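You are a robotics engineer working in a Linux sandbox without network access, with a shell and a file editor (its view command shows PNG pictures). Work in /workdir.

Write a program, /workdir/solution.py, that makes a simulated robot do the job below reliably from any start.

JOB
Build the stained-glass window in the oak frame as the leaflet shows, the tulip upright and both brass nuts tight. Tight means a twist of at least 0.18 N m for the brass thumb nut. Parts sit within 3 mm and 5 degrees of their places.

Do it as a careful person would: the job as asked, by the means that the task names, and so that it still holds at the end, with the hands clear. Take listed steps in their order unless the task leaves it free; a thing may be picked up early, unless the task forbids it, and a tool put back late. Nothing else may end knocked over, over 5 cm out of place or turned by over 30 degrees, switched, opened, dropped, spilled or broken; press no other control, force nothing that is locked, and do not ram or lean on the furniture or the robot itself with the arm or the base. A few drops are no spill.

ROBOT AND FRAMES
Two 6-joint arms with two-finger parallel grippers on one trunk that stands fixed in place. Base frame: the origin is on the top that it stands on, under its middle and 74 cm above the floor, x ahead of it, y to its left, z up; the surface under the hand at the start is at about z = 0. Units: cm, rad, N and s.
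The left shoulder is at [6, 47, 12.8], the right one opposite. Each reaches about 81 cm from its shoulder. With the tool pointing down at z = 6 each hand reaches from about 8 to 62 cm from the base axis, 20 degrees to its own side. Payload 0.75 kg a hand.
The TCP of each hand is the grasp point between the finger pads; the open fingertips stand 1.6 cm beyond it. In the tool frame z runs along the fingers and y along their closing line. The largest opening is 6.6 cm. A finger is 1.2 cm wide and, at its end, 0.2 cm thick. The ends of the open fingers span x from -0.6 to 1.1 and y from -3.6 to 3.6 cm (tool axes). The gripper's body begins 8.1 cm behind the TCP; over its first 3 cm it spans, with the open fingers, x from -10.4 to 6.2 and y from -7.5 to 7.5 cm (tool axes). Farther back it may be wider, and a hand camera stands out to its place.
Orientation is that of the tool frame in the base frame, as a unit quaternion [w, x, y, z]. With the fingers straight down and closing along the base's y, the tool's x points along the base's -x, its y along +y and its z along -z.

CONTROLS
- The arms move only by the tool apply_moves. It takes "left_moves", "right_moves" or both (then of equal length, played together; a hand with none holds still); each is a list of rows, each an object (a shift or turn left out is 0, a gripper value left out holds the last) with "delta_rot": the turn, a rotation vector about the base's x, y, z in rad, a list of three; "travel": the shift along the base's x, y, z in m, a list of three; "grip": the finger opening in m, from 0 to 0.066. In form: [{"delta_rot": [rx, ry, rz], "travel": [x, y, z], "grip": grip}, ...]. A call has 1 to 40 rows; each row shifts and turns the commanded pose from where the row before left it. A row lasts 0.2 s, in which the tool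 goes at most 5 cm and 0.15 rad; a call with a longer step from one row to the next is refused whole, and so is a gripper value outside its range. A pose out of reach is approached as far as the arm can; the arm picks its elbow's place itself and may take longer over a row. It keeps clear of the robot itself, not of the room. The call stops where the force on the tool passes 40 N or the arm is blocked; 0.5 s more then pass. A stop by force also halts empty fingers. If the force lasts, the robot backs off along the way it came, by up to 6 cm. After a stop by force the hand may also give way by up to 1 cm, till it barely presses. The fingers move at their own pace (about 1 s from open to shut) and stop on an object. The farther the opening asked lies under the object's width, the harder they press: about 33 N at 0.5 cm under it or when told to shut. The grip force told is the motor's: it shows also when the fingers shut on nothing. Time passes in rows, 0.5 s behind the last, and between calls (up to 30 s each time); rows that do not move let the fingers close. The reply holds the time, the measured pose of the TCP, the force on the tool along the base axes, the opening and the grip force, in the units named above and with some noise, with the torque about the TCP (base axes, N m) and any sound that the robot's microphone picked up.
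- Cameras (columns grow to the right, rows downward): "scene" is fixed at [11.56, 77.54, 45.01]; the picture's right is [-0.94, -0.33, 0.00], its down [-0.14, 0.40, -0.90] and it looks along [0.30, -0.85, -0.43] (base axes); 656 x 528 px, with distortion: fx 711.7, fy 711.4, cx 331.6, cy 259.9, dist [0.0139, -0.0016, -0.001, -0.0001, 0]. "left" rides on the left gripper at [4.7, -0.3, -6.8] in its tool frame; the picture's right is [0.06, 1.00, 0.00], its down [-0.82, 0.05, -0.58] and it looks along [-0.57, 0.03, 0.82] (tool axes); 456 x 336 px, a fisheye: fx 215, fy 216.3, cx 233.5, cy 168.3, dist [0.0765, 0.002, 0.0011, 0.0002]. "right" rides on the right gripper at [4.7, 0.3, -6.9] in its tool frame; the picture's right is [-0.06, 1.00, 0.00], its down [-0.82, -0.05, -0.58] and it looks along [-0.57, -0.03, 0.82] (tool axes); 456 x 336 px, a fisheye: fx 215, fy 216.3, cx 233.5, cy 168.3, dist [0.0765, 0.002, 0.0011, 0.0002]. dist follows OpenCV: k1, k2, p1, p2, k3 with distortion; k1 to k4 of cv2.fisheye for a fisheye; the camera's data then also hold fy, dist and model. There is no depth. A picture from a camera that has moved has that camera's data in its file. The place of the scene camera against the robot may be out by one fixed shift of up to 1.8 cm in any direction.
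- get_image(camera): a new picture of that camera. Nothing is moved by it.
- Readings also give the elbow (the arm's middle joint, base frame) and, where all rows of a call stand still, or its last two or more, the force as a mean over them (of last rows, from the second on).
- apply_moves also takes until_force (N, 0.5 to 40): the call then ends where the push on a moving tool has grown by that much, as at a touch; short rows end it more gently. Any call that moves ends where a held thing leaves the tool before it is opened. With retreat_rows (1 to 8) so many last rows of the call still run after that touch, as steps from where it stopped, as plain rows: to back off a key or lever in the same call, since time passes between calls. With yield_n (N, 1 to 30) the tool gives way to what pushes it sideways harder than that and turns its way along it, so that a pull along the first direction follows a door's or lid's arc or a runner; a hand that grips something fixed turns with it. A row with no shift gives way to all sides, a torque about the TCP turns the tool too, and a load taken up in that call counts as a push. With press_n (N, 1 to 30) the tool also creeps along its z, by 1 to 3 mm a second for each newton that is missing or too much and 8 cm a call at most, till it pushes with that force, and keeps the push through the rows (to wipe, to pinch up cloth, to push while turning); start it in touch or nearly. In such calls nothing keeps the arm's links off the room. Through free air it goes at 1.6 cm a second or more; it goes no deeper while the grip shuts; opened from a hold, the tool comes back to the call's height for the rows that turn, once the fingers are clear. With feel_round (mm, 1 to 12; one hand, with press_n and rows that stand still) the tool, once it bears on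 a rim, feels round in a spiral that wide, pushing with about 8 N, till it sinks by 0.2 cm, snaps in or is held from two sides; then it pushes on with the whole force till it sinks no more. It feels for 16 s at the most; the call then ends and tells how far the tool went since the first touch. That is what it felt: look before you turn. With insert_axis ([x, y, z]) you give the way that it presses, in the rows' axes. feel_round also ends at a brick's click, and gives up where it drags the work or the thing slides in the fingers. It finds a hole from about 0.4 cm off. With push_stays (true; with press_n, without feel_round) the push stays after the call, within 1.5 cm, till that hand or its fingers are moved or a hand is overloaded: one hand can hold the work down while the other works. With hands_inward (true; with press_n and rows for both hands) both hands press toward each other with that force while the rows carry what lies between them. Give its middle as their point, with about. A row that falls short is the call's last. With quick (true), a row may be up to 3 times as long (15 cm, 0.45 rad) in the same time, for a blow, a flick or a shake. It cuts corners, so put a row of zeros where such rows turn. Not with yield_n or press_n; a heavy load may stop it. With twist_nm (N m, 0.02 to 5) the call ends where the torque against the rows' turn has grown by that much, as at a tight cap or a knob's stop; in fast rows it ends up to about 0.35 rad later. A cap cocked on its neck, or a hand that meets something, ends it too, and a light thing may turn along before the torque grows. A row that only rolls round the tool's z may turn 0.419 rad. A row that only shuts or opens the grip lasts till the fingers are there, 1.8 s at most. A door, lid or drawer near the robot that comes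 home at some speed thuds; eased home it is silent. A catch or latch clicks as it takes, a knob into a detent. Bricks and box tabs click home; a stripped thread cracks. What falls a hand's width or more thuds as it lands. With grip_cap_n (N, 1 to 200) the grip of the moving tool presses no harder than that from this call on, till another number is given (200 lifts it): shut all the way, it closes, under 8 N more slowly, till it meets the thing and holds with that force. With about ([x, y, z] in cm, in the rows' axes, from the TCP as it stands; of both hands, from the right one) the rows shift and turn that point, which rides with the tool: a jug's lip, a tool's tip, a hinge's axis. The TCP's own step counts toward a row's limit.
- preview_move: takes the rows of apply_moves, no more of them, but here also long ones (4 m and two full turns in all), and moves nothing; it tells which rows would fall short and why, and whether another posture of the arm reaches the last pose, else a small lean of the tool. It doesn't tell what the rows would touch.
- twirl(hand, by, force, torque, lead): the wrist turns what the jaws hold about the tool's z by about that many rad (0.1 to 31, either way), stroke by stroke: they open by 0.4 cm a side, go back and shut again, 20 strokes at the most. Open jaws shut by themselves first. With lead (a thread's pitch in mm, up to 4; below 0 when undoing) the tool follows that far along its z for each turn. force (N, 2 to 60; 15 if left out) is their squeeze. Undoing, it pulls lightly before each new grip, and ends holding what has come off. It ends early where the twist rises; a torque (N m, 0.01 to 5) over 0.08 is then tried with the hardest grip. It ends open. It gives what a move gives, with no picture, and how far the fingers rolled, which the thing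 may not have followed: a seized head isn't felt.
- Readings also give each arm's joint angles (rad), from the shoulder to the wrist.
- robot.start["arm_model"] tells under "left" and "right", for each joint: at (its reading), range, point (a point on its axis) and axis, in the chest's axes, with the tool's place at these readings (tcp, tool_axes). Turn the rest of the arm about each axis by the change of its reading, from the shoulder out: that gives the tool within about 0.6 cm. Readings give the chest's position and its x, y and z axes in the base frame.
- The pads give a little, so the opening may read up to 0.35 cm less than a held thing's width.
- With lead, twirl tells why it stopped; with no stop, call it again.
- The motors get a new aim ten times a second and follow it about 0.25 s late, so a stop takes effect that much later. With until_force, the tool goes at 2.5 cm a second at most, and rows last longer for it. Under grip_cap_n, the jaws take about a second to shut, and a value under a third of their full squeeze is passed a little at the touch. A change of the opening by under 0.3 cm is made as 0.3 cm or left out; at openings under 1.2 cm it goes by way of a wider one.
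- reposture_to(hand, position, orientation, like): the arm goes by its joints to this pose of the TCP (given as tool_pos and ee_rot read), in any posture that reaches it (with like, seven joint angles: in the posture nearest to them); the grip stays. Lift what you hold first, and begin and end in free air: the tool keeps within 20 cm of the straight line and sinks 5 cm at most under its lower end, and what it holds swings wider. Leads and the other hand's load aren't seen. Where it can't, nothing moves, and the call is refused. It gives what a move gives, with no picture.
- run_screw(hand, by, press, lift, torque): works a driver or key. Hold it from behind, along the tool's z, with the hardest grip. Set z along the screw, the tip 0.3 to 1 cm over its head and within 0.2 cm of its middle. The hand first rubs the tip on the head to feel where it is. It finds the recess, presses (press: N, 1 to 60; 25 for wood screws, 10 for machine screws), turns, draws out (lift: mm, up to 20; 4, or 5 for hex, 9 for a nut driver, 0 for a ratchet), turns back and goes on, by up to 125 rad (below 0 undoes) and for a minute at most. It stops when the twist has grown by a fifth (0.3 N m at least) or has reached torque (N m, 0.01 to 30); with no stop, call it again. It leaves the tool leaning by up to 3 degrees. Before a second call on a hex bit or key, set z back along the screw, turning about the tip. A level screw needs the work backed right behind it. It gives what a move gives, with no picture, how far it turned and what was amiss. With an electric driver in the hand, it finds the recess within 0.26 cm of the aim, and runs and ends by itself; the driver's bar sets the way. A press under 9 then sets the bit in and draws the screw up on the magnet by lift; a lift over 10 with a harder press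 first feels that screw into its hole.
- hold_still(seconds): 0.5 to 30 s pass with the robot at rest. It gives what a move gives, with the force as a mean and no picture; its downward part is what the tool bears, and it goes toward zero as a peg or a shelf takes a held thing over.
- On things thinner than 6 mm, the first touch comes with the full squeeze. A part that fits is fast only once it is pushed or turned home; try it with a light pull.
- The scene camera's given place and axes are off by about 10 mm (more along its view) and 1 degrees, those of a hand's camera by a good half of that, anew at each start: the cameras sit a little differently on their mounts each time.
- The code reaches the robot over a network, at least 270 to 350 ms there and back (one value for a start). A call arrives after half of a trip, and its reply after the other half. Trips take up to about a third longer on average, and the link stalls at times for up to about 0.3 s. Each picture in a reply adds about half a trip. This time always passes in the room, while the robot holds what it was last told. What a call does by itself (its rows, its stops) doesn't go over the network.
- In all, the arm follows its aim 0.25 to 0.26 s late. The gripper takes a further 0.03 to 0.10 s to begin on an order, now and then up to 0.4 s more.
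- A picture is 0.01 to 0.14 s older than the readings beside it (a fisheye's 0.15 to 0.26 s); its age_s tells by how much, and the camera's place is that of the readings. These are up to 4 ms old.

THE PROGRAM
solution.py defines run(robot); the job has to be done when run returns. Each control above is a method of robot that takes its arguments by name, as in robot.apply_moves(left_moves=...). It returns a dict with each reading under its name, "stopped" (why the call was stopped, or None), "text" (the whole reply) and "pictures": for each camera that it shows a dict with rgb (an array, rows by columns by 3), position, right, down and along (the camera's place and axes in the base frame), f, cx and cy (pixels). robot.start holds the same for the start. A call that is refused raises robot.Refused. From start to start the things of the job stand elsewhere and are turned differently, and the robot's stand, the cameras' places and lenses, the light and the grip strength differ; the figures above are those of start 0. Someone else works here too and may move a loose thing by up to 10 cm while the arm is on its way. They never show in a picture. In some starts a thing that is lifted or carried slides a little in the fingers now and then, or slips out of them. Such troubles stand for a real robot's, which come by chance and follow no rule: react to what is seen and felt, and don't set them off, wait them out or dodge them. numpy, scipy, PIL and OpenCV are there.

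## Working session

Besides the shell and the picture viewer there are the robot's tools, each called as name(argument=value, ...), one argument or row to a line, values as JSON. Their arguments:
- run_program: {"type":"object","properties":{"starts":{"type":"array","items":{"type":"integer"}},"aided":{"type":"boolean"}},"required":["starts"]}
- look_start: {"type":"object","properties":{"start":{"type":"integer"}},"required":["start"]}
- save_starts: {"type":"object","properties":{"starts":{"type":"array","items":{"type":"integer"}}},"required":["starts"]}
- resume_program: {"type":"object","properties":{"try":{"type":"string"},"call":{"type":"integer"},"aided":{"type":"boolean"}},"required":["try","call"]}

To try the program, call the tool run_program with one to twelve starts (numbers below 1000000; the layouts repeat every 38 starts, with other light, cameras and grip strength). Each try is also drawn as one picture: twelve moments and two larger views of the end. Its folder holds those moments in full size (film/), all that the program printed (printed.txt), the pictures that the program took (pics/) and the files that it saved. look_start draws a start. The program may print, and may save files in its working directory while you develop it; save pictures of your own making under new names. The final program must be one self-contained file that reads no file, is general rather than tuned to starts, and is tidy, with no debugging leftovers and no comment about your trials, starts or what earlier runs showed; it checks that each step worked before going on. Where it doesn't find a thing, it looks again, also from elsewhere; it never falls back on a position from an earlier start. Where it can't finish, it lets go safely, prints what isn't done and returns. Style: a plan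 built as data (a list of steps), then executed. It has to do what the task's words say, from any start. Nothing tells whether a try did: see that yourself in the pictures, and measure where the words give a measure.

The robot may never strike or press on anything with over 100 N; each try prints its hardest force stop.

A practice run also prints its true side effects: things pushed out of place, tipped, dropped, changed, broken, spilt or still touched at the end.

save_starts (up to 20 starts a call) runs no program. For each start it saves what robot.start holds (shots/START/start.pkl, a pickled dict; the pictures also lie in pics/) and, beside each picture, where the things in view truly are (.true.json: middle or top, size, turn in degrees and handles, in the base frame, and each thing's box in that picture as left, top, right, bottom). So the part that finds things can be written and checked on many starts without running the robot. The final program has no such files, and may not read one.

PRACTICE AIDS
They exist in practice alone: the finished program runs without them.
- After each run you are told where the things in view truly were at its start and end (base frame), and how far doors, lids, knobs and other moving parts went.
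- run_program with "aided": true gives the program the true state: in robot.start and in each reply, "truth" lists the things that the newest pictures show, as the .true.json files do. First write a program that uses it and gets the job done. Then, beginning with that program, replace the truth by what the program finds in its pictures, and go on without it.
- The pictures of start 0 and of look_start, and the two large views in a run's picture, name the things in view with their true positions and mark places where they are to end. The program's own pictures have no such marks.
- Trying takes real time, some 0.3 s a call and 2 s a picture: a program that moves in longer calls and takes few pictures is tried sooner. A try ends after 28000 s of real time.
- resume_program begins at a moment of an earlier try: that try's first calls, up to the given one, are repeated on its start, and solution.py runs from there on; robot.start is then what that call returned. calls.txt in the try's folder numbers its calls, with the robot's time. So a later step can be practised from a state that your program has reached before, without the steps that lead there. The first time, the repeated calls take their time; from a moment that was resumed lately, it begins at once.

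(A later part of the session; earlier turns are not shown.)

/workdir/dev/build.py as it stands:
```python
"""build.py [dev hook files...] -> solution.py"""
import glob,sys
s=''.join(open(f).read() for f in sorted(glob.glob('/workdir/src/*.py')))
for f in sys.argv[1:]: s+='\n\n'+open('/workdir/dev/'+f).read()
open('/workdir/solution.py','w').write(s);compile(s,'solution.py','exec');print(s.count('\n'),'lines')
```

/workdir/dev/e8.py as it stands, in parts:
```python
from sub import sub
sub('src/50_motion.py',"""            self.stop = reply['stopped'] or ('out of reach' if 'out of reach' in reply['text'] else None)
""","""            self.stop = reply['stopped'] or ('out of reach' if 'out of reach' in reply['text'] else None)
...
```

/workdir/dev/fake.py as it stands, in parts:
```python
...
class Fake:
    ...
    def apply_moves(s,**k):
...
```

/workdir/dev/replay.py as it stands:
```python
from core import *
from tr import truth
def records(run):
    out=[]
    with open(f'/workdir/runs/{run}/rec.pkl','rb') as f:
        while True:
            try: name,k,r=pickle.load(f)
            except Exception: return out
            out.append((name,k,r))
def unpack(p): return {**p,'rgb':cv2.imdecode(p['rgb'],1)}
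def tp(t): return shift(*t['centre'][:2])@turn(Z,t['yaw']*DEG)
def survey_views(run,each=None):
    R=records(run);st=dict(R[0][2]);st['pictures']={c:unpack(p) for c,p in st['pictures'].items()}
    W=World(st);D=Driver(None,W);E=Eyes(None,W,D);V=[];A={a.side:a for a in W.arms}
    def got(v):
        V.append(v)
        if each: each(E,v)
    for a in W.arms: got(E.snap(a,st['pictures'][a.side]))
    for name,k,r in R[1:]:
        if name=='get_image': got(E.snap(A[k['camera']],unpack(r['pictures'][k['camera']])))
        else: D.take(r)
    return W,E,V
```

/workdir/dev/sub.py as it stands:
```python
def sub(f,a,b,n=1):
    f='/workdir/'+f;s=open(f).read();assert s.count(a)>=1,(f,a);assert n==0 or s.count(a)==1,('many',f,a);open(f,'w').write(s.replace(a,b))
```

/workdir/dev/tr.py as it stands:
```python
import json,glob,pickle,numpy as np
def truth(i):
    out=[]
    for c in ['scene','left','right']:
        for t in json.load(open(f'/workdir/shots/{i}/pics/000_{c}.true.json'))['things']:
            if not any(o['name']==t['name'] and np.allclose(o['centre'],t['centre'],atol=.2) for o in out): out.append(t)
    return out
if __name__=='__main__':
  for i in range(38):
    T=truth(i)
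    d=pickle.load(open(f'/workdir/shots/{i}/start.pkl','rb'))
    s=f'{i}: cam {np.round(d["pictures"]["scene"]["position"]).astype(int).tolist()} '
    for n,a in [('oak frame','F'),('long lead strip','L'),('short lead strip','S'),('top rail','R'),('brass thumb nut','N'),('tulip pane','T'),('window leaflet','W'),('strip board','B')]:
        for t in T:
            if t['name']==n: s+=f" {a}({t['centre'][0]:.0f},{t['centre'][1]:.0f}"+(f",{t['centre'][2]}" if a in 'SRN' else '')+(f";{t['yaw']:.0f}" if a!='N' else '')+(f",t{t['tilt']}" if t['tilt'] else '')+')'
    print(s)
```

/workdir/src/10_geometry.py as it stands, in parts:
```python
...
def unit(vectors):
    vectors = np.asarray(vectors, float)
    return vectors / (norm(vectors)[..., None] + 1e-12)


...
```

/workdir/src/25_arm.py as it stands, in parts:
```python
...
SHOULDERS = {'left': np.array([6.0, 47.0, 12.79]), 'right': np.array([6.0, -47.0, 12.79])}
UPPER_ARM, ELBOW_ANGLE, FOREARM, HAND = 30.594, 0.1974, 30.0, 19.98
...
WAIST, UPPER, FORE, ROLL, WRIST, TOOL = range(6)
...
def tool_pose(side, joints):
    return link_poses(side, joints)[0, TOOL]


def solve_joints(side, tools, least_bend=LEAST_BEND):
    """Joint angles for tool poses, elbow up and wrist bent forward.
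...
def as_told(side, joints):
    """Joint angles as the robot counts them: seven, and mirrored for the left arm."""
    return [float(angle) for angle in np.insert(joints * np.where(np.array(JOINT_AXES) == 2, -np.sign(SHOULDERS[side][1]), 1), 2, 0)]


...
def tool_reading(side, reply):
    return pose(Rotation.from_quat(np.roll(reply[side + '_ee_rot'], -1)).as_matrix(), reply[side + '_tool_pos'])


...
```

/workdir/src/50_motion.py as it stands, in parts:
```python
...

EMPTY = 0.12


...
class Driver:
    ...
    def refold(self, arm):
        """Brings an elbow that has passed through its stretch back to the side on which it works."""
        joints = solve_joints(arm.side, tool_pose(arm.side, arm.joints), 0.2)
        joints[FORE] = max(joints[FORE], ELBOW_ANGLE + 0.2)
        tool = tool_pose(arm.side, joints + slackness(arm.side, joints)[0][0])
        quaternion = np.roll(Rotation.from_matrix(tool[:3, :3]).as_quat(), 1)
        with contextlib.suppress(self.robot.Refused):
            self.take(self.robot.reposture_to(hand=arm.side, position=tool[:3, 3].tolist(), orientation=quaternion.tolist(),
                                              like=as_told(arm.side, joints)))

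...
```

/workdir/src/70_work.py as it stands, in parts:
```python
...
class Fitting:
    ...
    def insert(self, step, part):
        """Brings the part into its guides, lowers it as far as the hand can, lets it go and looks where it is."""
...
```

```bash
cd /workdir; cat runs/027_start650/log.txt | head -40; sed -n 1,14p runs/027_start650/calls.txt; cat dev/rec.py; cd dev; python3 - <<'E'
from core import *
from replay import records
R=records('027_start650')
for i,(n,k,r) in enumerate(R[:14]):
    print(i,n,{a:(np.round(b,2) if a in('position','orientation','like') else len(b) if isinstance(b,list) else b) for a,b in (k or {}).items()})
    if isinstance(r,dict): print('    ',r.get('left_joint angles'),r.get('left_tool_pos'),r.get('stopped'),[l for l in r.get('text','').split('\n') if not l.startswith(('time','left_','right_','chest'))])
    else: print('   ',r)
E
```

```text
NUMBER 650 /workdir/runs/027_start650
STEP 3 leaf pane
CK 212 3 t=620 cpu=1
 HANDOVER 212
  STOP 215 overstretched 
  STOP 218 overstretched 
TROUBLE 218 the left arm is stopped on its way
CK 218 (3, 'trouble') t=631 cpu=3
 HANDOVER 218
  STOP 221 overstretched 
  STOP 224 overstretched 
TROUBLE 224 the left arm is stopped on its way
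CK 224 (3, 'trouble') t=640 cpu=4
 HANDOVER 224
  STOP 227 overstretched 
  STOP 230 overstretched 
TROUBLE 230 the left arm is stopped on its way
CK 230 (3, 'trouble') t=650 cpu=5
 HANDOVER 230
  STOP 233 overstretched 
  STOP 236 overstretched 
TROUBLE 236 the left arm is stopped on its way
CK 236 (3, 'trouble') t=661 cpu=5
 HANDOVER 236
  STOP 239 overstretched 
TROUBLE 242 the leaf pane has slipped out of the fingers
CK 242 (3, 'trouble') t=671 cpu=6
 SEARCH 242 leaf pane [27.9  -8.25 32.47]
  STOP 244 overstretched 
  STOP 246 overstretched 
TROUBLE 246 the left arm is stopped on its way
CK 246 (3, 'trouble') t=677 cpu=6
 SEARCH 246 leaf pane [27.9  -8.25 32.47]
  STOP 248 overstretched 
  STOP 250 overstretched 
TROUBLE 250 the left arm is stopped on its way
CK 250 (3, 'trouble') t=683 cpu=6
 SEARCH 250 leaf pane [27.9  -8.25 32.47]
  STOP 252 overstretched 
  STOP 254 overstretched 
1 8.9 s apply_moves
2 11.6 s apply_moves
3 18.1 s apply_moves
4 18.4 s get_image
5 27.9 s apply_moves
6 30.4 s apply_moves
7 30.8 s get_image
8 33.8 s apply_moves
9 34.2 s get_image
10 43.4 s apply_moves
11 47.4 s apply_moves
12 47.8 s get_image
13 51.9 s apply_moves
14 52.4 s get_image
import pickle,time
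class Recorder:
    """logs calls (pictures as png) to rec.pkl"""
    def __init__(s,robot):
        s.r=robot;s.start=robot.start;s.Refused=robot.Refused;s.f=open('rec.pkl','wb');s.n=0;s.last=robot.start;s.put('start',{},robot.start);s.pics=0;s.pic={}
    def put(s,name,k,r):
        r=dict(r)
        if r.get('pictures'): r['pictures']={c:{**p,'rgb':cv2.imencode('.png',p['rgb'])[1]} for c,p in r['pictures'].items() if c!='scene' or name!='start'}
        pickle.dump((name,k,r),s.f);s.f.flush()
    def __getattr__(s,name):
        def call(**k):
            r=getattr(s.r,name)(**k);s.n+=1;s.put(name,k,r)
            if name=='get_image': s.pics+=1;s.pic=r
            elif name!='preview_move': s.last=r
            return r
        return call
0 start {}
     [0.997, 0.784, 0.0, 0.098, 0.23, 1.709, 0.236] [34.06, -4.69, 32.4] None []
1 apply_moves {'left_moves': 11}
     [1.009, 0.784, 0.0, 0.066, 0.281, 1.709, 0.237] [32.48, -5.38, 33.52] None ['left hand out of reach, approached as far as the arm can: row 3 (row 3: joint 3 at its end (1 is at the shoulder); short by 0.9 cm and 0.035 rad)', "left joints allow a turn about the tool's z of: [3.142, -2.793]"]
2 reposture_to {'hand': 'left', 'position': array([32.14, -4.95, 34.87]), 'orientation': array([ 0.17,  0.41,  0.85, -0.28]), 'like': array([1.01, 0.62, 0.  , 0.4 , 0.28, 1.55, 0.19])}
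     [1.009, 0.791, 0.0, 0.035, 0.281, 1.726, 0.241] [32.34, -5.16, 33.98] None []
3 hold_still {'seconds': 0.6}
     [1.009, 0.791, 0.0, 0.035, 0.281, 1.726, 0.241] [32.33, -5.16, 33.98] None []
4 apply_moves {'left_moves': 12}
     [1.009, 0.789, 0.0, 0.058, 0.297, 1.716, 0.239] [32.15, -5.45, 33.52] None ['left hand out of reach, approached as far as the arm can: row 3 (row 3: joint 3 at its end (1 is at the shoulder); short by 1.2 cm and 0.052 rad)', "left joints allow a turn about the tool's z of: [3.142, -2.793]"]
5 reposture_to {'hand': 'left', 'position': array([31.84, -5.06, 34.91]), 'orientation': array([ 0.16,  0.41,  0.85, -0.28]), 'like': array([1.01, 0.62, 0.  , 0.4 , 0.29, 1.55, 0.19])}
     [1.011, 0.791, 0.0, 0.035, 0.297, 1.724, 0.243] [32.05, -5.28, 34.01] None []
6 hold_still {'seconds': 0.6}
     [1.009, 0.791, 0.0, 0.037, 0.297, 1.726, 0.243] [32.03, -5.24, 33.98] None []
7 apply_moves {'left_moves': 14}
     [1.007, 0.789, 0.0, 0.065, 0.325, 1.721, 0.236] [31.73, -5.51, 33.38] None ['left hand out of reach, approached as far as the arm can: row 3 (row 3: joint 3 at its end (1 is at the shoulder); short by 1.2 cm and 0.07 rad)', "left joints allow a turn about the tool's z of: [3.142, -2.793]"]
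8 reposture_to {'hand': 'left', 'position': array([31.4 , -5.1 , 34.75]), 'orientation': array([ 0.15,  0.42,  0.85, -0.29]), 'like': array([1.01, 0.62, 0.  , 0.4 , 0.32, 1.56, 0.18])}
     [1.007, 0.794, 0.0, 0.035, 0.326, 1.735, 0.241] [31.6, -5.35, 33.87] None []
9 hold_still {'seconds': 0.6}
     [1.007, 0.796, 0.0, 0.035, 0.326, 1.735, 0.241] [31.6, -5.35, 33.86] None []
10 apply_moves {'left_moves': 15}
     [1.007, 0.792, 0.0, 0.065, 0.346, 1.728, 0.232] [31.34, -5.6, 33.23] None ['left hand out of reach, approached as far as the arm can: row 3 (row 3: joint 3 at its end (1 is at the shoulder); short by 1.1 cm and 0.052 rad)', "left joints allow a turn about the tool's z of: [3.142, -2.793]"]
11 reposture_to {'hand': 'left', 'position': array([31.01, -5.21, 34.61]), 'orientation': array([ 0.14,  0.42,  0.84, -0.29]), 'like': array([1.01, 0.63, 0.  , 0.4 , 0.34, 1.57, 0.18])}
     [1.005, 0.792, 0.0, 0.045, 0.351, 1.735, 0.232] [31.23, -5.42, 33.74] None []
12 hold_still {'seconds': 0.6}
     [1.005, 0.798, 0.0, 0.035, 0.351, 1.742, 0.236] [31.2, -5.37, 33.73] None []
13 apply_moves {'left_moves': 9}
     [1.005, 0.78, 0.0, 0.082, 0.344, 1.742, 0.218] [31.26, -5.19, 33.17] None ['left hand out of reach, approached as far as the arm can: row 3 (row 3: joint 3 at its end (1 is at the shoulder); short by 1.3 cm and 0.052 rad)', "left joints allow a turn about the tool's z of: [3.142, -2.793]"]
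```

```bash
cd /workdir; python3 - <<'E'
import sys;sys.path.insert(0,'dev')
from sub import sub
sub('src/50_motion.py',"""        joints = solve_joints(arm.side, tool_pose(arm.side, arm.joints), 0.2)
        joints[FORE] = max(joints[FORE], ELBOW_ANGLE + 0.2)
""","""        joints = solve_joints(arm.side, tool_pose(arm.side, arm.joints), CLEAR_BEND)
        joints[FORE] = ELBOW_ANGLE + CLEAR_BEND
""")
sub('src/50_motion.py',"EMPTY = 0.12\n","EMPTY, CLEAR_BEND = 0.12, 0.6\n")
E
sed -i '1s/^/LAST=4;/' dev/h_7.py; python3 dev/build.py rec.py ck.py h_7.py; sed -i '1s/^LAST=4;//' dev/h_7.py; cat tmp/sl3.txt
```

```text
2963 lines
026_start650 (0, 'held') 0.2 0.1 0.1 0.1 0.0 0.0 0.1 0.0 0.1 0.1
026_start650 (1, 'held') 0.2 0.1 0.1 0.1 0.1 [0.25]-0.2
026_start661 (0, 'held') -0.3 -0.4 -0.4 -0.4 -0.4 -0.4
026_start661 (1, 'held') 0.4 0.3 0.3 0.1 0.0 0.1 0.1 0.1 0.0 0.1
026_start662 (0, 'held') 
026_start662 (0, 'held') 0.2 0.2 0.2 0.0 0.1 0.2 0.1 0.1 0.2 0.1 0.1 0.0 0.1 0.1
026_start662 (0, 'held') 3.7 3.8
026_start662 (0, 'held') 0.0 0.0 0.0 -0.1 0.1 -0.0 0.0 0.0 0.1 0.0 0.1 0.1
026_start662 (0, 'held') 0.1 0.1 0.0 0.0 0.1 0.1 0.2 0.1 0.2 0.1 0.0 0.0
026_start662 (0, 'held') 0.1 -0.0 0.0 -0.0 0.0 -0.1 0.0 0.0 0.1 0.2 0.1 0.1
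026_start662 (0, 'held') -0.1 -0.0 -0.0 0.0 0.1 0.1 0.1 0.1 0.2 0.0 -0.0 -0.0 -0.0 -0.1
026_start667 (0, 'held') 0.0 0.0 0.0 -0.0 0.2 -0.1 0.0 -0.0 0.0 -0.0
026_start667 (1, 'held') -0.0 0.0 -0.1 -0.0 -0.1 [-0.25]0.1 -0.0 -0.0 -0.1 0.0
026_start667 (1, 'held') -0.0 0.0 0.0 0.0 -0.1 -0.0 -0.0 0.0 0.1 0.0 0.0
026_start667 (1, 'held') 0.0 0.0 -0.0 0.0 -0.1 0.1 0.0 0.1 0.2 -0.0 0.1 0.0
026_start667 (1, 'held') 0.1 [0.25]-0.0 -0.0 -0.1 -0.1 -0.1
026_start671 (0, 'held') -0.1 -0.0 0.0 -0.0 0.1 0.0 0.0 -0.1 0.0 0.0
026_start671 (1, 'held') 0.1 0.1 0.0 0.1 [-0.50]0.5 -0.0 -0.1 -0.1 -0.0 -0.0
026_start672 (0, 'held') 0.1 0.0 -0.0 -0.0 0.1 0.0
026_start672 (1, 'held') -0.4 -0.4 -0.3 -0.1 -0.1 -0.0 -0.1 0.0
026_start674 (0, 'held') 0.3 0.1 0.1 -0.0 0.0 -0.0 0.0 0.0 0.0 0.0 0.0 0.0
026_start674 (0, 'held') 0.1 0.1 0.1 0.1 0.1 0.1
026_start674 (1, 'held') -0.3 -0.0 0.0 -0.0 -0.1 -0.1
026_start676 (0, 'held') 0.3 [0.25]0.3 0.2 0.3 0.3 0.3 0.3 0.3 0.4 0.4
026_start676 (1, 'held') 0.1 0.5 0.4 0.4 0.3 [0.50]-0.2
026_start678 (0, 'held') -0.1 -0.2 -0.2 2.2 [2.25]-0.2 -0.3 -0.3 1.8
026_start678 (0, 'held') 1.3 [1.50]-0.2
026_start678 (0, 'held') -0.2 -0.1 -0.1 -0.1 [0.75]-0.5 -0.3 -0.5 [-1.75]1.4 0.9 0.7
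026_start678 (0, 'held') -0.4 [0.50]0.4 0.4 0.5 0.5 [0.75]-0.2
026_start678 (0, 'held') 0.0 0.0 -0.0 0.0 0.0 -0.1 -0.1 -0.1 0.0 -0.1 -0.1 -0.0
026_start678 (1, 'held') 0.0 0.0 0.1 0.1 0.1 0.1 0.0 0.0 0.1 0.2
026_start678 (1, 'held') 0.2 0.1 0.1 0.0 0.0 0.1 0.1 0.1 0.0 0.0
026_start680 (0, 'held') 0.1 0.1 0.1 0.1 0.1 0.1
026_start680 (1, 'held') 0.2 0.3 0.3 -0.1 -0.2 -0.1 -2.0 -1.7
026_start680 (1, 'held') 0.0 0.0 0.0 0.0 0.0 0.0
026_start680 (1, 'held') 1.3 [1.25]0.1
026_start680 (1, 'held') 0.2 0.0 0.1 -0.0 0.1 -0.0
026_start681 (0, 'held') -0.0 0.0 0.1 0.1 0.1 -0.0
026_start681 (1, 'held') 0.0 0.1 0.1 -0.0 0.0 0.0
026_start682 (0, 'held') 0.2 0.2 0.1 0.0 0.1 0.1 0.1 0.1 0.2 -0.0
026_start682 (1, 'held') -0.0 -0.1 -0.1 -0.1 -0.1 -0.1
```

resume_program(
  try="026_start650",
  call=212,
  aided=true,
)

```text
start 650: the program ran to its end; ended at 896 s after 105 calls; force stops 0; side effects: none; picture: runs/028_start650/film.png
truly, at the start (base frame, cm): oak frame middle [33.2, -3.3, 11.0], turned 89.0 degrees; long lead strip middle [38.2, -28.7, 10.0], turned -93.0 degrees; long lead strip middle [37.9, -34.6, 10.0], turned -93.0 degrees; short lead strip middle [46.6, -11.1, 0.6], turned -53.0 degrees; short lead strip middle [33.7, -32.7, 1.4], turned 118.0 degrees; short lead strip middle [18.3, -23.9, 0.5], turned 178.0 degrees; blue pane middle [40.7, 19.9, 4.6], turned -81.0 degrees; leaf pane middle [30.9, 27.0, 4.6], turned -81.0 degrees; blue pane middle [22.5, 25.7, 4.6], turned -81.0 degrees; amber pane middle [32.3, 18.5, 4.6], turned -81.0 degrees; tulip pane middle [23.9, 17.2, 4.6], turned -81.0 degrees; amber pane middle [39.3, 28.4, 4.6], turned -81.0 degrees; top rail middle [24.5, -47.9, 1.4], turned 52.0 degrees;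 brass thumb nut middle [19.4, -15.4, 1.5], turned -87.0 degrees; brass thumb nut middle [45.7, -0.2, 1.5], turned -47.0 degrees; strip board middle [27.7, -33.4, 1.9], turned -93.0 degrees
truly, at the end (base frame, cm): oak frame middle [33.2, -3.3, 11.0], turned 89.0 degrees; long lead strip middle [33.1, -6.5, 10.0], turned 89.0 degrees; long lead strip middle [33.3, -0.1, 10.0], turned -92.0 degrees; short lead strip middle [46.6, -11.1, 0.6], turned -53.0 degrees; short lead strip middle [33.7, -32.7, 1.4], turned 118.0 degrees; short lead strip middle [18.3, -23.9, 0.5], turned 178.0 degrees; blue pane middle [40.6, 19.8, 4.6], turned -81.0 degrees; leaf pane middle [33.9, 36.7, 0.2], turned -14.0 degrees; blue pane middle [33.1, -9.7, 7.2], turned 89.0 degrees; amber pane middle [32.2, 18.5, 4.6], turned -81.0 degrees; tulip pane middle [23.8, 17.2, 4.6], turned -81.0 degrees; amber pane middle [39.2, 28.4, 4.6], turned -81.0 degrees; top rail middle [24.5, -47.9, 1.4], turned 52.0 degrees; brass thumb nut middle [19.4, -15.4, 1.5], turned -87.0 degrees; brass thumb nut middle [45.7, -0.2, 1.5], turned -47.0 degrees; strip board middle [27.7, -33.4, 1.9], turned -93.0 degrees
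done 3 t=896 cpu=10 ['3@218:the left arm is stopped on its way', '3@224:the left arm is stopped on its way', '3@230:the left arm is stopped on its way', '3@236:the left arm is stopped on its way', '3@242:the left arm is stopped on its way', '3@248:the left arm is stopped on its way', '3@254:the left arm is stopped on its way', '3@260:the left arm is stopped on its way', '3@266:the left arm is stopped on its way', '3@272:the left arm is stopped on its way', '3@278:the left arm is stopped on its way', '3@284:the left arm is stopped on its way']
```

```bash
cd /workdir; cat > dev/rr.py <<'E'
from core import *
from replay import records
R=records(sys.argv[1]);h=sys.argv[2]
for i,(n,k,r) in list(enumerate(R))[int(sys.argv[3]):int(sys.argv[4])]:
    print(i,n,{a:(np.round(b,2) if a in('position','orientation','like') else len(b) if isinstance(b,list) else b) for a,b in (k or {}).items()},r.get(h+'_joint angles'),r.get(h+'_tool_pos'),r.get('stopped'),[l[:200] for l in r.get('text','').split('\n') if not l.startswith(('time','left_','right_','chest')) and 'allow a turn' not in l])
E
cd dev; python3 rr.py 028_start650 left 0 14; grep -vE "^  pic|^   try|^CK|held-err|  see |^    at|  aim|  hold" ../runs/028_start650/log.txt | tail -30; cat ../tmp/surv2.txt
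```

```text
0 start {} [0.997, 0.784, 0.0, 0.098, 0.23, 1.709, 0.236] [34.06, -4.69, 32.4] None []
1 apply_moves {'left_moves': 11} [1.009, 0.784, 0.0, 0.077, 0.278, 1.703, 0.236] [32.61, -5.44, 33.24] None ['left hand out of reach, approached as far as the arm can: row 3 (row 3: joint 3 at its end (1 is at the shoulder); short by 0.9 cm and 0.035 rad)']
2 reposture_to {'hand': 'left', 'position': array([31.33, -3.5 , 33.08]), 'orientation': array([ 0.17,  0.41,  0.85, -0.28]), 'like': array([1.01, 0.43, 0.  , 0.8 , 0.28, 1.35, 0.14])} [1.009, 0.796, 0.0, 0.035, 0.284, 1.763, 0.239] [32.05, -4.7, 33.29] None []
3 hold_still {'seconds': 0.6} [1.009, 0.796, 0.0, 0.035, 0.284, 1.765, 0.239] [32.05, -4.7, 33.29] None []
4 apply_moves {'left_moves': 12} [1.072, 0.853, 0.0, 0.038, 0.583, 1.723, 0.288] [24.13, -9.03, 32.13] None []
5 reposture_to {'hand': 'left', 'position': array([22.9 , -6.99, 32.15]), 'orientation': array([ 0.04,  0.46,  0.81, -0.37]), 'like': array([1.07, 0.48, 0.  , 0.8 , 0.58, 1.4 , 0.08])} [1.072, 0.853, 0.0, 0.038, 0.586, 1.751, 0.288] [23.9, -8.6, 31.83] None []
6 hold_still {'seconds': 0.6} [1.072, 0.855, 0.0, 0.038, 0.586, 1.752, 0.288] [23.89, -8.6, 31.8] None []
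7 apply_moves {'left_moves': 14} [1.037, 0.853, 0.0, 0.038, 0.738, 1.827, 0.312] [22.75, -6.89, 32.5] stopped in row 14 (left hand): the arm was blocked; the commanded pose is now the measured one ['stops so far: 1', 'stopped in row 14 (left hand): the arm was blocked; the commanded pose is now the measured one']
8 reposture_to {'hand': 'left', 'position': array([21.44, -4.91, 32.47]), 'orientation': array([-0.04,  0.48,  0.79, -0.38]), 'like': array([1.04, 0.48, 0.  , 0.8 , 0.71, 1.54, 0.06])} [1.038, 0.852, 0.0, 0.037, 0.749, 1.878, 0.319] [22.24, -6.01, 32.36] None ['stops so far: 1']
9 hold_still {'seconds': 0.6} [1.038, 0.852, 0.0, 0.037, 0.749, 1.878, 0.319] [22.24, -6.01, 32.34] None ['stops so far: 1']
10 apply_moves {'left_moves': 15} [1.007, 0.853, 0.0, 0.035, 0.897, 1.885, 0.349] [21.52, -5.31, 33.91] stopped in row 15 (left hand): the arm was blocked; the commanded pose is now the measured one ['stops so far: 2', 'stopped in row 15 (left hand): the arm was blocked; the commanded pose is now the measured one']
11 reposture_to {'hand': 'left', 'position': array([20.11, -3.32, 33.81]), 'orientation': array([-0.1 ,  0.49,  0.77, -0.41]), 'like': array([1.01, 0.47, 0.  , 0.8 , 0.84, 1.63, 0.05])} [1.007, 0.846, 0.0, 0.035, 0.904, 1.908, 0.358] [21.24, -4.78, 34.08] None ['stops so far: 2']
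12 hold_still {'seconds': 0.6} [1.007, 0.846, 0.0, 0.035, 0.904, 1.908, 0.358] [21.23, -4.79, 34.06] None ['stops so far: 2']
13 apply_moves {'left_moves': 11} [1.002, 0.77, 0.0, 0.031, 0.389, 2.1, 0.0] [27.75, 0.87, 32.65] None ['stops so far: 2']
  STOP 269 overstretched stops so far: 3
  STOP 272 overstretched stops so far: 3
TROUBLE 272 the left arm is stopped on its way
 HANDOVER 272
  STOP 275 overstretched stops so far: 3
  STOP 278 overstretched stops so far: 3
TROUBLE 278 the left arm is stopped on its way
 HANDOVER 278
  STOP 281 overstretched stops so far: 3
  STOP 284 overstretched stops so far: 3
TROUBLE 284 the left arm is stopped on its way
 HANDOVER 284
  STOP 287 overstretched stops so far: 3
  STOP 290 overstretched stops so far: 3
TROUBLE 290 the left arm is stopped on its way
 HANDOVER 290
  STOP 293 overstretched stops so far: 3
  STOP 296 overstretched stops so far: 3
TROUBLE 296 the left arm is stopped on its way
GIVE UP the left arm is stopped on its way
 PUTDOWN 296 [ 9.83 28.62  0.95]
  STOP 299 overstretched stops so far: 4
  STOP 302 overstretched stops so far: 5
 PUTDOWN 302 [13.09 21.98  0.95]
  STOP 305 overstretched stops so far: 6
  STOP 308 overstretched stops so far: 7
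 PUTDOWN 308 [23.4   2.74  0.95]
  STOP 311 overstretched stops so far: 7
  STOP 314 overstretched stops so far: 7
END 3 ['3@218:the left arm is stopped on its way', '3@224:the left arm is stopped on its way', '3@230:the left arm is stopped on its way', '3@236:the left arm is stopped on its way', '3@242:the left arm is stopped on its way', '3@248:the left arm is stopped on its way', '3@254:the left arm is stopped on its way', '3@260:the left arm is stopped on its way', '3@266:the left arm is stopped on its way', '3@272:the left arm is stopped on its way', '3@278:the left arm is stopped on its way', '3@284:the left arm is stopped on its way', '3@290:the left arm is stopped on its way', '3@296:the left arm is stopped on its way']
026_start650 4 True  short@(18,-24):[-0.5 -0.8 -0.1] y-2 t1/90 | side: [[18.3, -23.9, 0.5]]
026_start661 15 True  | side: []
026_start662 16 True  short@(13,-32):[ 0.4  0.2 -0.1] y-0 t89/0 | side: []
026_start667 21 True  | side: []
026_start671 25 True  | side: []
026_start672 26 True  short@(24,-3):[ 0.2  0.1 -0.1] y0 t88/0 | side: [[25.6, -30.1, 0.5]]
026_start674 28 True  | side: [[32.3, -26.4, 0.5]]
026_start676 30 True  | side: []
026_start678 32 True  | side: []
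026_start680 34 True  | side: []
026_start681 35 True  | side: []
026_start682 36 True  short@(28,-38):[ 0.2  0.  -0.1] y0 t87/0 | side: []
```

```bash
cd /workdir; sed -n 212,222p runs/028_start650/calls.txt; cat > dev/h_r.py <<'E'
def run(robot):
    def show(r): print(r['time'],r['left_joint angles'],r['left_tool_pos'],r['stopped'],[l[:150] for l in r['text'].split('\n') if not l.startswith(('time','left_','right_','chest')) and 'allow a turn' not in l])
    r=robot.start;show(r)
    for bend in (1.0,1.5):
        joints=solve_joints('left',tool_reading('left',r),bend);joints[FORE]=ELBOW_ANGLE+bend
        tool=tool_pose('left',joints);q=np.roll(Rotation.from_matrix(tool[:3,:3]).as_quat(),1);print('ask',tool[:3,3].round(1),np.round(as_told('left',joints),2))
        try: r=robot.reposture_to(hand='left',position=tool[:3,3].tolist(),orientation=q.tolist(),like=as_told('left',joints));show(r)
        except robot.Refused as e: print(e)
        if r['left_joint angles'][3]>0.3: break
E
python3 dev/build.py h_r.py
```

```text
212 619.6 s hold_still
213 622.4 s apply_moves
214 624.3 s reposture_to
215 625.9 s hold_still
216 629.2 s apply_moves
217 631.1 s reposture_to
218 632.5 s hold_still
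219 637.3 s apply_moves
220 639.2 s reposture_to
221 640.7 s hold_still
222 645.1 s apply_moves
2823 lines
```

resume_program(
  try="026_start650",
  call=212,
  aided=true,
)

```text
start 650: the program ran to its end; ended at 624 s after 2 calls; force stops 0; side effects: wh ll pane1 is still touched; picture: runs/029_start650/film.png
truly, at the start (base frame, cm): oak frame middle [33.2, -3.3, 11.0], turned 89.0 degrees; long lead strip middle [38.2, -28.7, 10.0], turned -93.0 degrees; long lead strip middle [37.9, -34.6, 10.0], turned -93.0 degrees; short lead strip middle [46.6, -11.1, 0.6], turned -53.0 degrees; short lead strip middle [33.7, -32.7, 1.4], turned 118.0 degrees; short lead strip middle [18.3, -23.9, 0.5], turned 178.0 degrees; blue pane middle [40.7, 19.9, 4.6], turned -81.0 degrees; leaf pane middle [30.9, 27.0, 4.6], turned -81.0 degrees; blue pane middle [22.5, 25.7, 4.6], turned -81.0 degrees; amber pane middle [32.3, 18.5, 4.6], turned -81.0 degrees; tulip pane middle [23.9, 17.2, 4.6], turned -81.0 degrees; amber pane middle [39.3, 28.4, 4.6], turned -81.0 degrees; top rail middle [24.5, -47.9, 1.4], turned 52.0 degrees; brass thumb nut middle [19.4, -15.4, 1.5], turned -87.0 degrees; brass thumb nut middle [45.7, -0.2, 1.5], turned -47.0 degrees; strip board middle [27.7, -33.4, 1.9], turned -93.0 degrees
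truly, at the end (base frame, cm): oak frame middle [33.2, -3.3, 11.0], turned 89.0 degrees; long lead strip middle [33.1, -6.5, 10.0], turned 89.0 degrees; long lead strip middle [33.3, -0.1, 10.0], turned -92.0 degrees; short lead strip middle [46.6, -11.1, 0.6], turned -53.0 degrees; short lead strip middle [33.7, -32.7, 1.4], turned 118.0 degrees; short lead strip middle [18.3, -23.9, 0.5], turned 178.0 degrees; blue pane middle [40.7, 19.9, 4.6], turned -81.0 degrees; leaf pane middle [31.6, -3.8, 26.3], turned 128.0 degrees; blue pane middle [33.1, -9.7, 7.2], turned 89.0 degrees; amber pane middle [32.3, 18.5, 4.6], turned -81.0 degrees; tulip pane middle [23.9, 17.2, 4.6], turned -81.0 degrees; amber pane middle [39.3, 28.4, 4.6], turned -81.0 degrees; top rail middle [24.5, -47.9, 1.4], turned 52.0 degrees; brass thumb nut middle [19.4, -15.4, 1.5], turned -87.0 degrees; brass thumb nut middle [45.7, -0.2, 1.5], turned -47.0 degrees; strip board middle [27.7, -33.4, 1.9], turned -93.0 degrees
619.6 [0.997, 0.784, 0.0, 0.098, 0.23, 1.709, 0.236] [34.06, -4.69, 32.4] None []
ask [30.9  0.2 28. ] [1.   0.24 0.   1.2  0.25 1.17 0.11]
622.0 [0.997, 0.817, 0.0, 0.035, 0.236, 1.81, 0.244] [33.38, -3.67, 31.42] None []
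ask [26.4  7.2 21.9] [ 1.   -0.    0.    1.7   0.27  0.99  0.03]
623.7 [0.997, 0.817, 0.0, 0.035, 0.236, 1.81, 0.244] [33.37, -3.68, 31.41] None []
```

```bash
cd /workdir; cat > dev/h_r.py <<'E'
def run(robot):
    def show(r): print(r['time'],r['left_joint angles'],r['left_tool_pos'],r['stopped'],[l[60:150] for l in r['text'].split('\n') if not l.startswith(('time','left_','right_','chest')) and 'allow a turn' not in l])
    r=robot.start;show(r)
    for out,n in ((1.0,2),(2.0,2),(3.0,1),(3.0,3),(1.5,1),(4,2)):
        T=tool_reading('left',r);u=unit(T[:3,3]-HAND*T[:3,2]-SHOULDERS['left'])
        r=robot.apply_moves(left_moves=[{'travel':list(u*out/n/100)}]*n+[{},{}]);show(r)
        r=robot.apply_moves(left_moves=[{'travel':list(-u*0.005)}]*3+[{},{}]);show(r)
        if r['left_joint angles'][3]>0.35: break
E
python3 dev/build.py h_r.py
```

```text
2822 lines
```

resume_program(
  try="026_start650",
  call=212,
  aided=true,
)

```text
start 650: the program ran to its end; ended at 639 s after 12 calls; force stops 0; side effects: wh ll pane1 is still touched; picture: runs/030_start650/film.png
truly, at the start (base frame, cm): oak frame middle [33.2, -3.3, 11.0], turned 89.0 degrees; long lead strip middle [38.2, -28.7, 10.0], turned -93.0 degrees; long lead strip middle [37.9, -34.6, 10.0], turned -93.0 degrees; short lead strip middle [46.6, -11.1, 0.6], turned -53.0 degrees; short lead strip middle [33.7, -32.7, 1.4], turned 118.0 degrees; short lead strip middle [18.3, -23.9, 0.5], turned 178.0 degrees; blue pane middle [40.7, 19.9, 4.6], turned -81.0 degrees; leaf pane middle [30.9, 27.0, 4.6], turned -81.0 degrees; blue pane middle [22.5, 25.7, 4.6], turned -81.0 degrees; amber pane middle [32.3, 18.5, 4.6], turned -81.0 degrees; tulip pane middle [23.9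, 17.2, 4.6], turned -81.0 degrees; amber pane middle [39.3, 28.4, 4.6], turned -81.0 degrees; top rail middle [24.5, -47.9, 1.4], turned 52.0 degrees; brass thumb nut middle [19.4, -15.4, 1.5], turned -87.0 degrees; brass thumb nut middle [45.7, -0.2, 1.5], turned -47.0 degrees; strip board middle [27.7, -33.4, 1.9], turned -93.0 degrees
truly, at the end (base frame, cm): oak frame middle [33.2, -3.3, 11.0], turned 89.0 degrees; long lead strip middle [33.1, -6.5, 10.0], turned 89.0 degrees; long lead strip middle [33.3, -0.1, 10.0], turned -92.0 degrees; short lead strip middle [46.6, -11.1, 0.6], turned -53.0 degrees; short lead strip middle [33.7, -32.7, 1.4], turned 118.0 degrees; short lead strip middle [18.3, -23.9, 0.5], turned 178.0 degrees; blue pane middle [40.7, 19.9, 4.6], turned -81.0 degrees; leaf pane middle [32.1, -4.3, 28.2], turned 128.0 degrees; blue pane middle [33.1, -9.7, 7.2], turned 89.0 degrees; amber pane middle [32.3, 18.5, 4.6], turned -81.0 degrees; tulip pane middle [23.9, 17.2, 4.6], turned -81.0 degrees; amber pane middle [39.3, 28.4, 4.6], turned -81.0 degrees; top rail middle [24.5, -47.9, 1.4], turned 52.0 degrees; brass thumb nut middle [19.4, -15.4, 1.5], turned -87.0 degrees; brass thumb nut middle [45.7, -0.2, 1.5], turned -47.0 degrees; strip board middle [27.7, -33.4, 1.9], turned -93.0 degrees
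619.6 [0.997, 0.784, 0.0, 0.098, 0.23, 1.709, 0.236] [34.06, -4.69, 32.4] None []
621.0 [0.997, 0.756, 0.0, 0.152, 0.229, 1.672, 0.232] [34.2, -4.87, 32.52] None ['w 2 (row 2: the arm is stretched; short by 0.5 cm and 0.0 rad)']
622.8 [0.997, 0.789, 0.0, 0.035, 0.229, 1.759, 0.241] [33.64, -3.91, 33.49] None []
624.1 [0.997, 0.784, 0.0, 0.096, 0.229, 1.702, 0.239] [34.18, -4.81, 32.46] None ['w 2 (row 2: the arm is stretched; short by 0.5 cm and 0.0 rad)']
625.9 [0.997, 0.789, 0.0, 0.035, 0.229, 1.756, 0.241] [33.68, -3.96, 33.52] None []
627.0 [0.997, 0.785, 0.0, 0.086, 0.229, 1.705, 0.239] [34.13, -4.75, 32.66] None ['w 1 (row 1: the arm is stretched; short by 1.5 cm and 0.0 rad)']
628.9 [0.997, 0.791, 0.0, 0.035, 0.229, 1.761, 0.241] [33.62, -3.88, 33.46] None []
630.2 [0.997, 0.775, 0.0, 0.115, 0.229, 1.691, 0.236] [34.2, -4.88, 32.44] None ['w 2 (row 2: the arm is stretched; short by 0.4 cm and 0.0 rad)']
632.2 [0.997, 0.791, 0.0, 0.035, 0.229, 1.754, 0.241] [33.69, -4.01, 33.52] None []
633.7 [0.997, 0.775, 0.0, 0.117, 0.229, 1.689, 0.236] [34.2, -4.88, 32.44] None []
635.5 [0.997, 0.791, 0.0, 0.035, 0.229, 1.763, 0.241] [33.57, -3.92, 33.41] None []
636.7 [0.997, 0.782, 0.0, 0.103, 0.229, 1.696, 0.236] [34.19, -4.9, 32.36] None ['w 1 (row 1: the arm is stretched; short by 0.5 cm and 0.0 rad)']
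638.6 [0.997, 0.792, 0.0, 0.035, 0.229, 1.763, 0.241] [33.62, -3.92, 33.35] None []
```

```bash
cd /workdir/dev; cat > el.py <<'E'
from core import *
from replay import records
for d in sorted(glob.glob('/workdir/runs/02[56]_*')):
    run=os.path.basename(d);R=records(run);e=np.array([(r['left_joint angles'][3],r['right_joint angles'][3]) for n,k,r in R if 'left_joint angles' in r])
    print(run,e.min(0),(e<0.42).sum(0),(e<0.5).sum(0),len(e))
E
python3 el.py; grep -n "LEAST_BEND\|as_told\|ELBOW_ANGLE" ../src/*.py; tail -30 ../tmp/surv2.txt | cut -c1-200
```

```text
025_start609 [0.52 0.46] [0 0] [0 1] 536
025_start616 [0.51 0.33] [0 1] [0 2] 606
025_start618 [0.56 0.79] [0 0] [0 0] 595
025_start623 [0.72 0.57] [0 0] [0 0] 376
025_start624 [0.62 0.41] [0 2] [0 3] 875
025_start625 [0.44 0.61] [0 0] [2 0] 709
025_start626 [0.45 0.52] [0 0] [3 0] 753
025_start628 [0.35 0.61] [5 0] [5 0] 577
025_start631 [0.28 0.67] [21  0] [43  0] 649
025_start632 [0.58 0.44] [0 0] [0 3] 591
025_start633 [1.   0.37] [0 7] [0 9] 809
025_start645 [0.85 0.66] [0 0] [0 0] 681
026_start650 [0.03 0.77] [72  0] [72  0] 212
026_start661 [0.45 0.56] [0 0] [3 0] 613
026_start662 [0.67 0.71] [0 0] [0 0] 361
026_start667 [0.64 0.79] [0 0] [0 0] 956
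026_start671 [0.85 0.28] [0 6] [ 0 15] 925
026_start672 [0.54 0.38] [0 3] [0 4] 694
026_start674 [0.46 0.68] [0 0] [3 0] 700
026_start676 [0.26 0.55] [1 0] [4 0] 541
026_start678 [0.21 0.68] [3 0] [3 0] 457
026_start680 [0.49 0.7 ] [0 0] [1 0] 638
026_start681 [0.67 0.47] [0 0] [0 3] 590
026_start682 [0.6  0.26] [0 2] [0 2] 678
../src/25_arm.py:6:UPPER_ARM, ELBOW_ANGLE, FOREARM, HAND = 30.594, 0.1974, 30.0, 19.98
../src/25_arm.py:7:LEAST_BEND, LEAST_RADIUS = 0.1326, 6.0
../src/25_arm.py:9:JOINT_PLACES = np.array([(0, 0, 0), (0, 0, 0), (UPPER_ARM * np.sin(ELBOW_ANGLE), 0, UPPER_ARM * np.cos(ELBOW_ANGLE)),
../src/25_arm.py:39:def solve_joints(side, tools, least_bend=LEAST_BEND):
../src/25_arm.py:48:    elbow = bend + ELBOW_ANGLE - np.maximum(cosine - np.cos(least_bend), 0) / np.sin(LEAST_BEND)
../src/25_arm.py:53:    return np.stack([waist, lean - ELBOW_ANGLE, elbow, np.arctan2(rest[..., 1, 2], rest[..., 0, 2]),
../src/25_arm.py:62:def as_told(side, joints):
../src/25_arm.py:70:    return UPPER_ARM * np.sin(lean + ELBOW_ANGLE) + FOREARM * np.sin(lean + joints[..., FORE]) - LEAST_RADIUS
../src/25_arm.py:76:    bend = joints[..., FORE] - ELBOW_ANGLE
../src/25_arm.py:77:    spare = (UPPER_ARM + FOREARM) / 8 * (bend * np.abs(bend) - (low[FORE] - ELBOW_ANGLE) ** 2)
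../src/50_motion.py:54:            if reply[arm.side + '_joint angles'][3] < ELBOW_ANGLE:
../src/50_motion.py:69:        joints[FORE] = ELBOW_ANGLE + CLEAR_BEND
../src/50_motion.py:74:                                              like=as_told(arm.side, joints)))
026_start650 4 True  short@(18,-24):[-0.5 -0.8 -0.1] y-2 t1/90 | side: [[18.3, -23.9, 0.5]]
026_start661 15 True  | side: []
026_start662 16 True  short@(13,-32):[ 0.4  0.2 -0.1] y-0 t89/0 | side: []
026_start667 21 True  | side: []
026_start671 25 True  | side: []
026_start672 26 True  short@(24,-3):[ 0.2  0.1 -0.1] y0 t88/0 | side: [[25.6, -30.1, 0.5]]
026_start674 28 True  | side: [[32.3, -26.4, 0.5]]
026_start676 30 True  | side: []
026_start678 32 True  | side: []
026_start680 34 True  | side: []
026_start681 35 True  | side: []
026_start682 36 True  short@(28,-38):[ 0.2  0.  -0.1] y0 t87/0 | side: []
```

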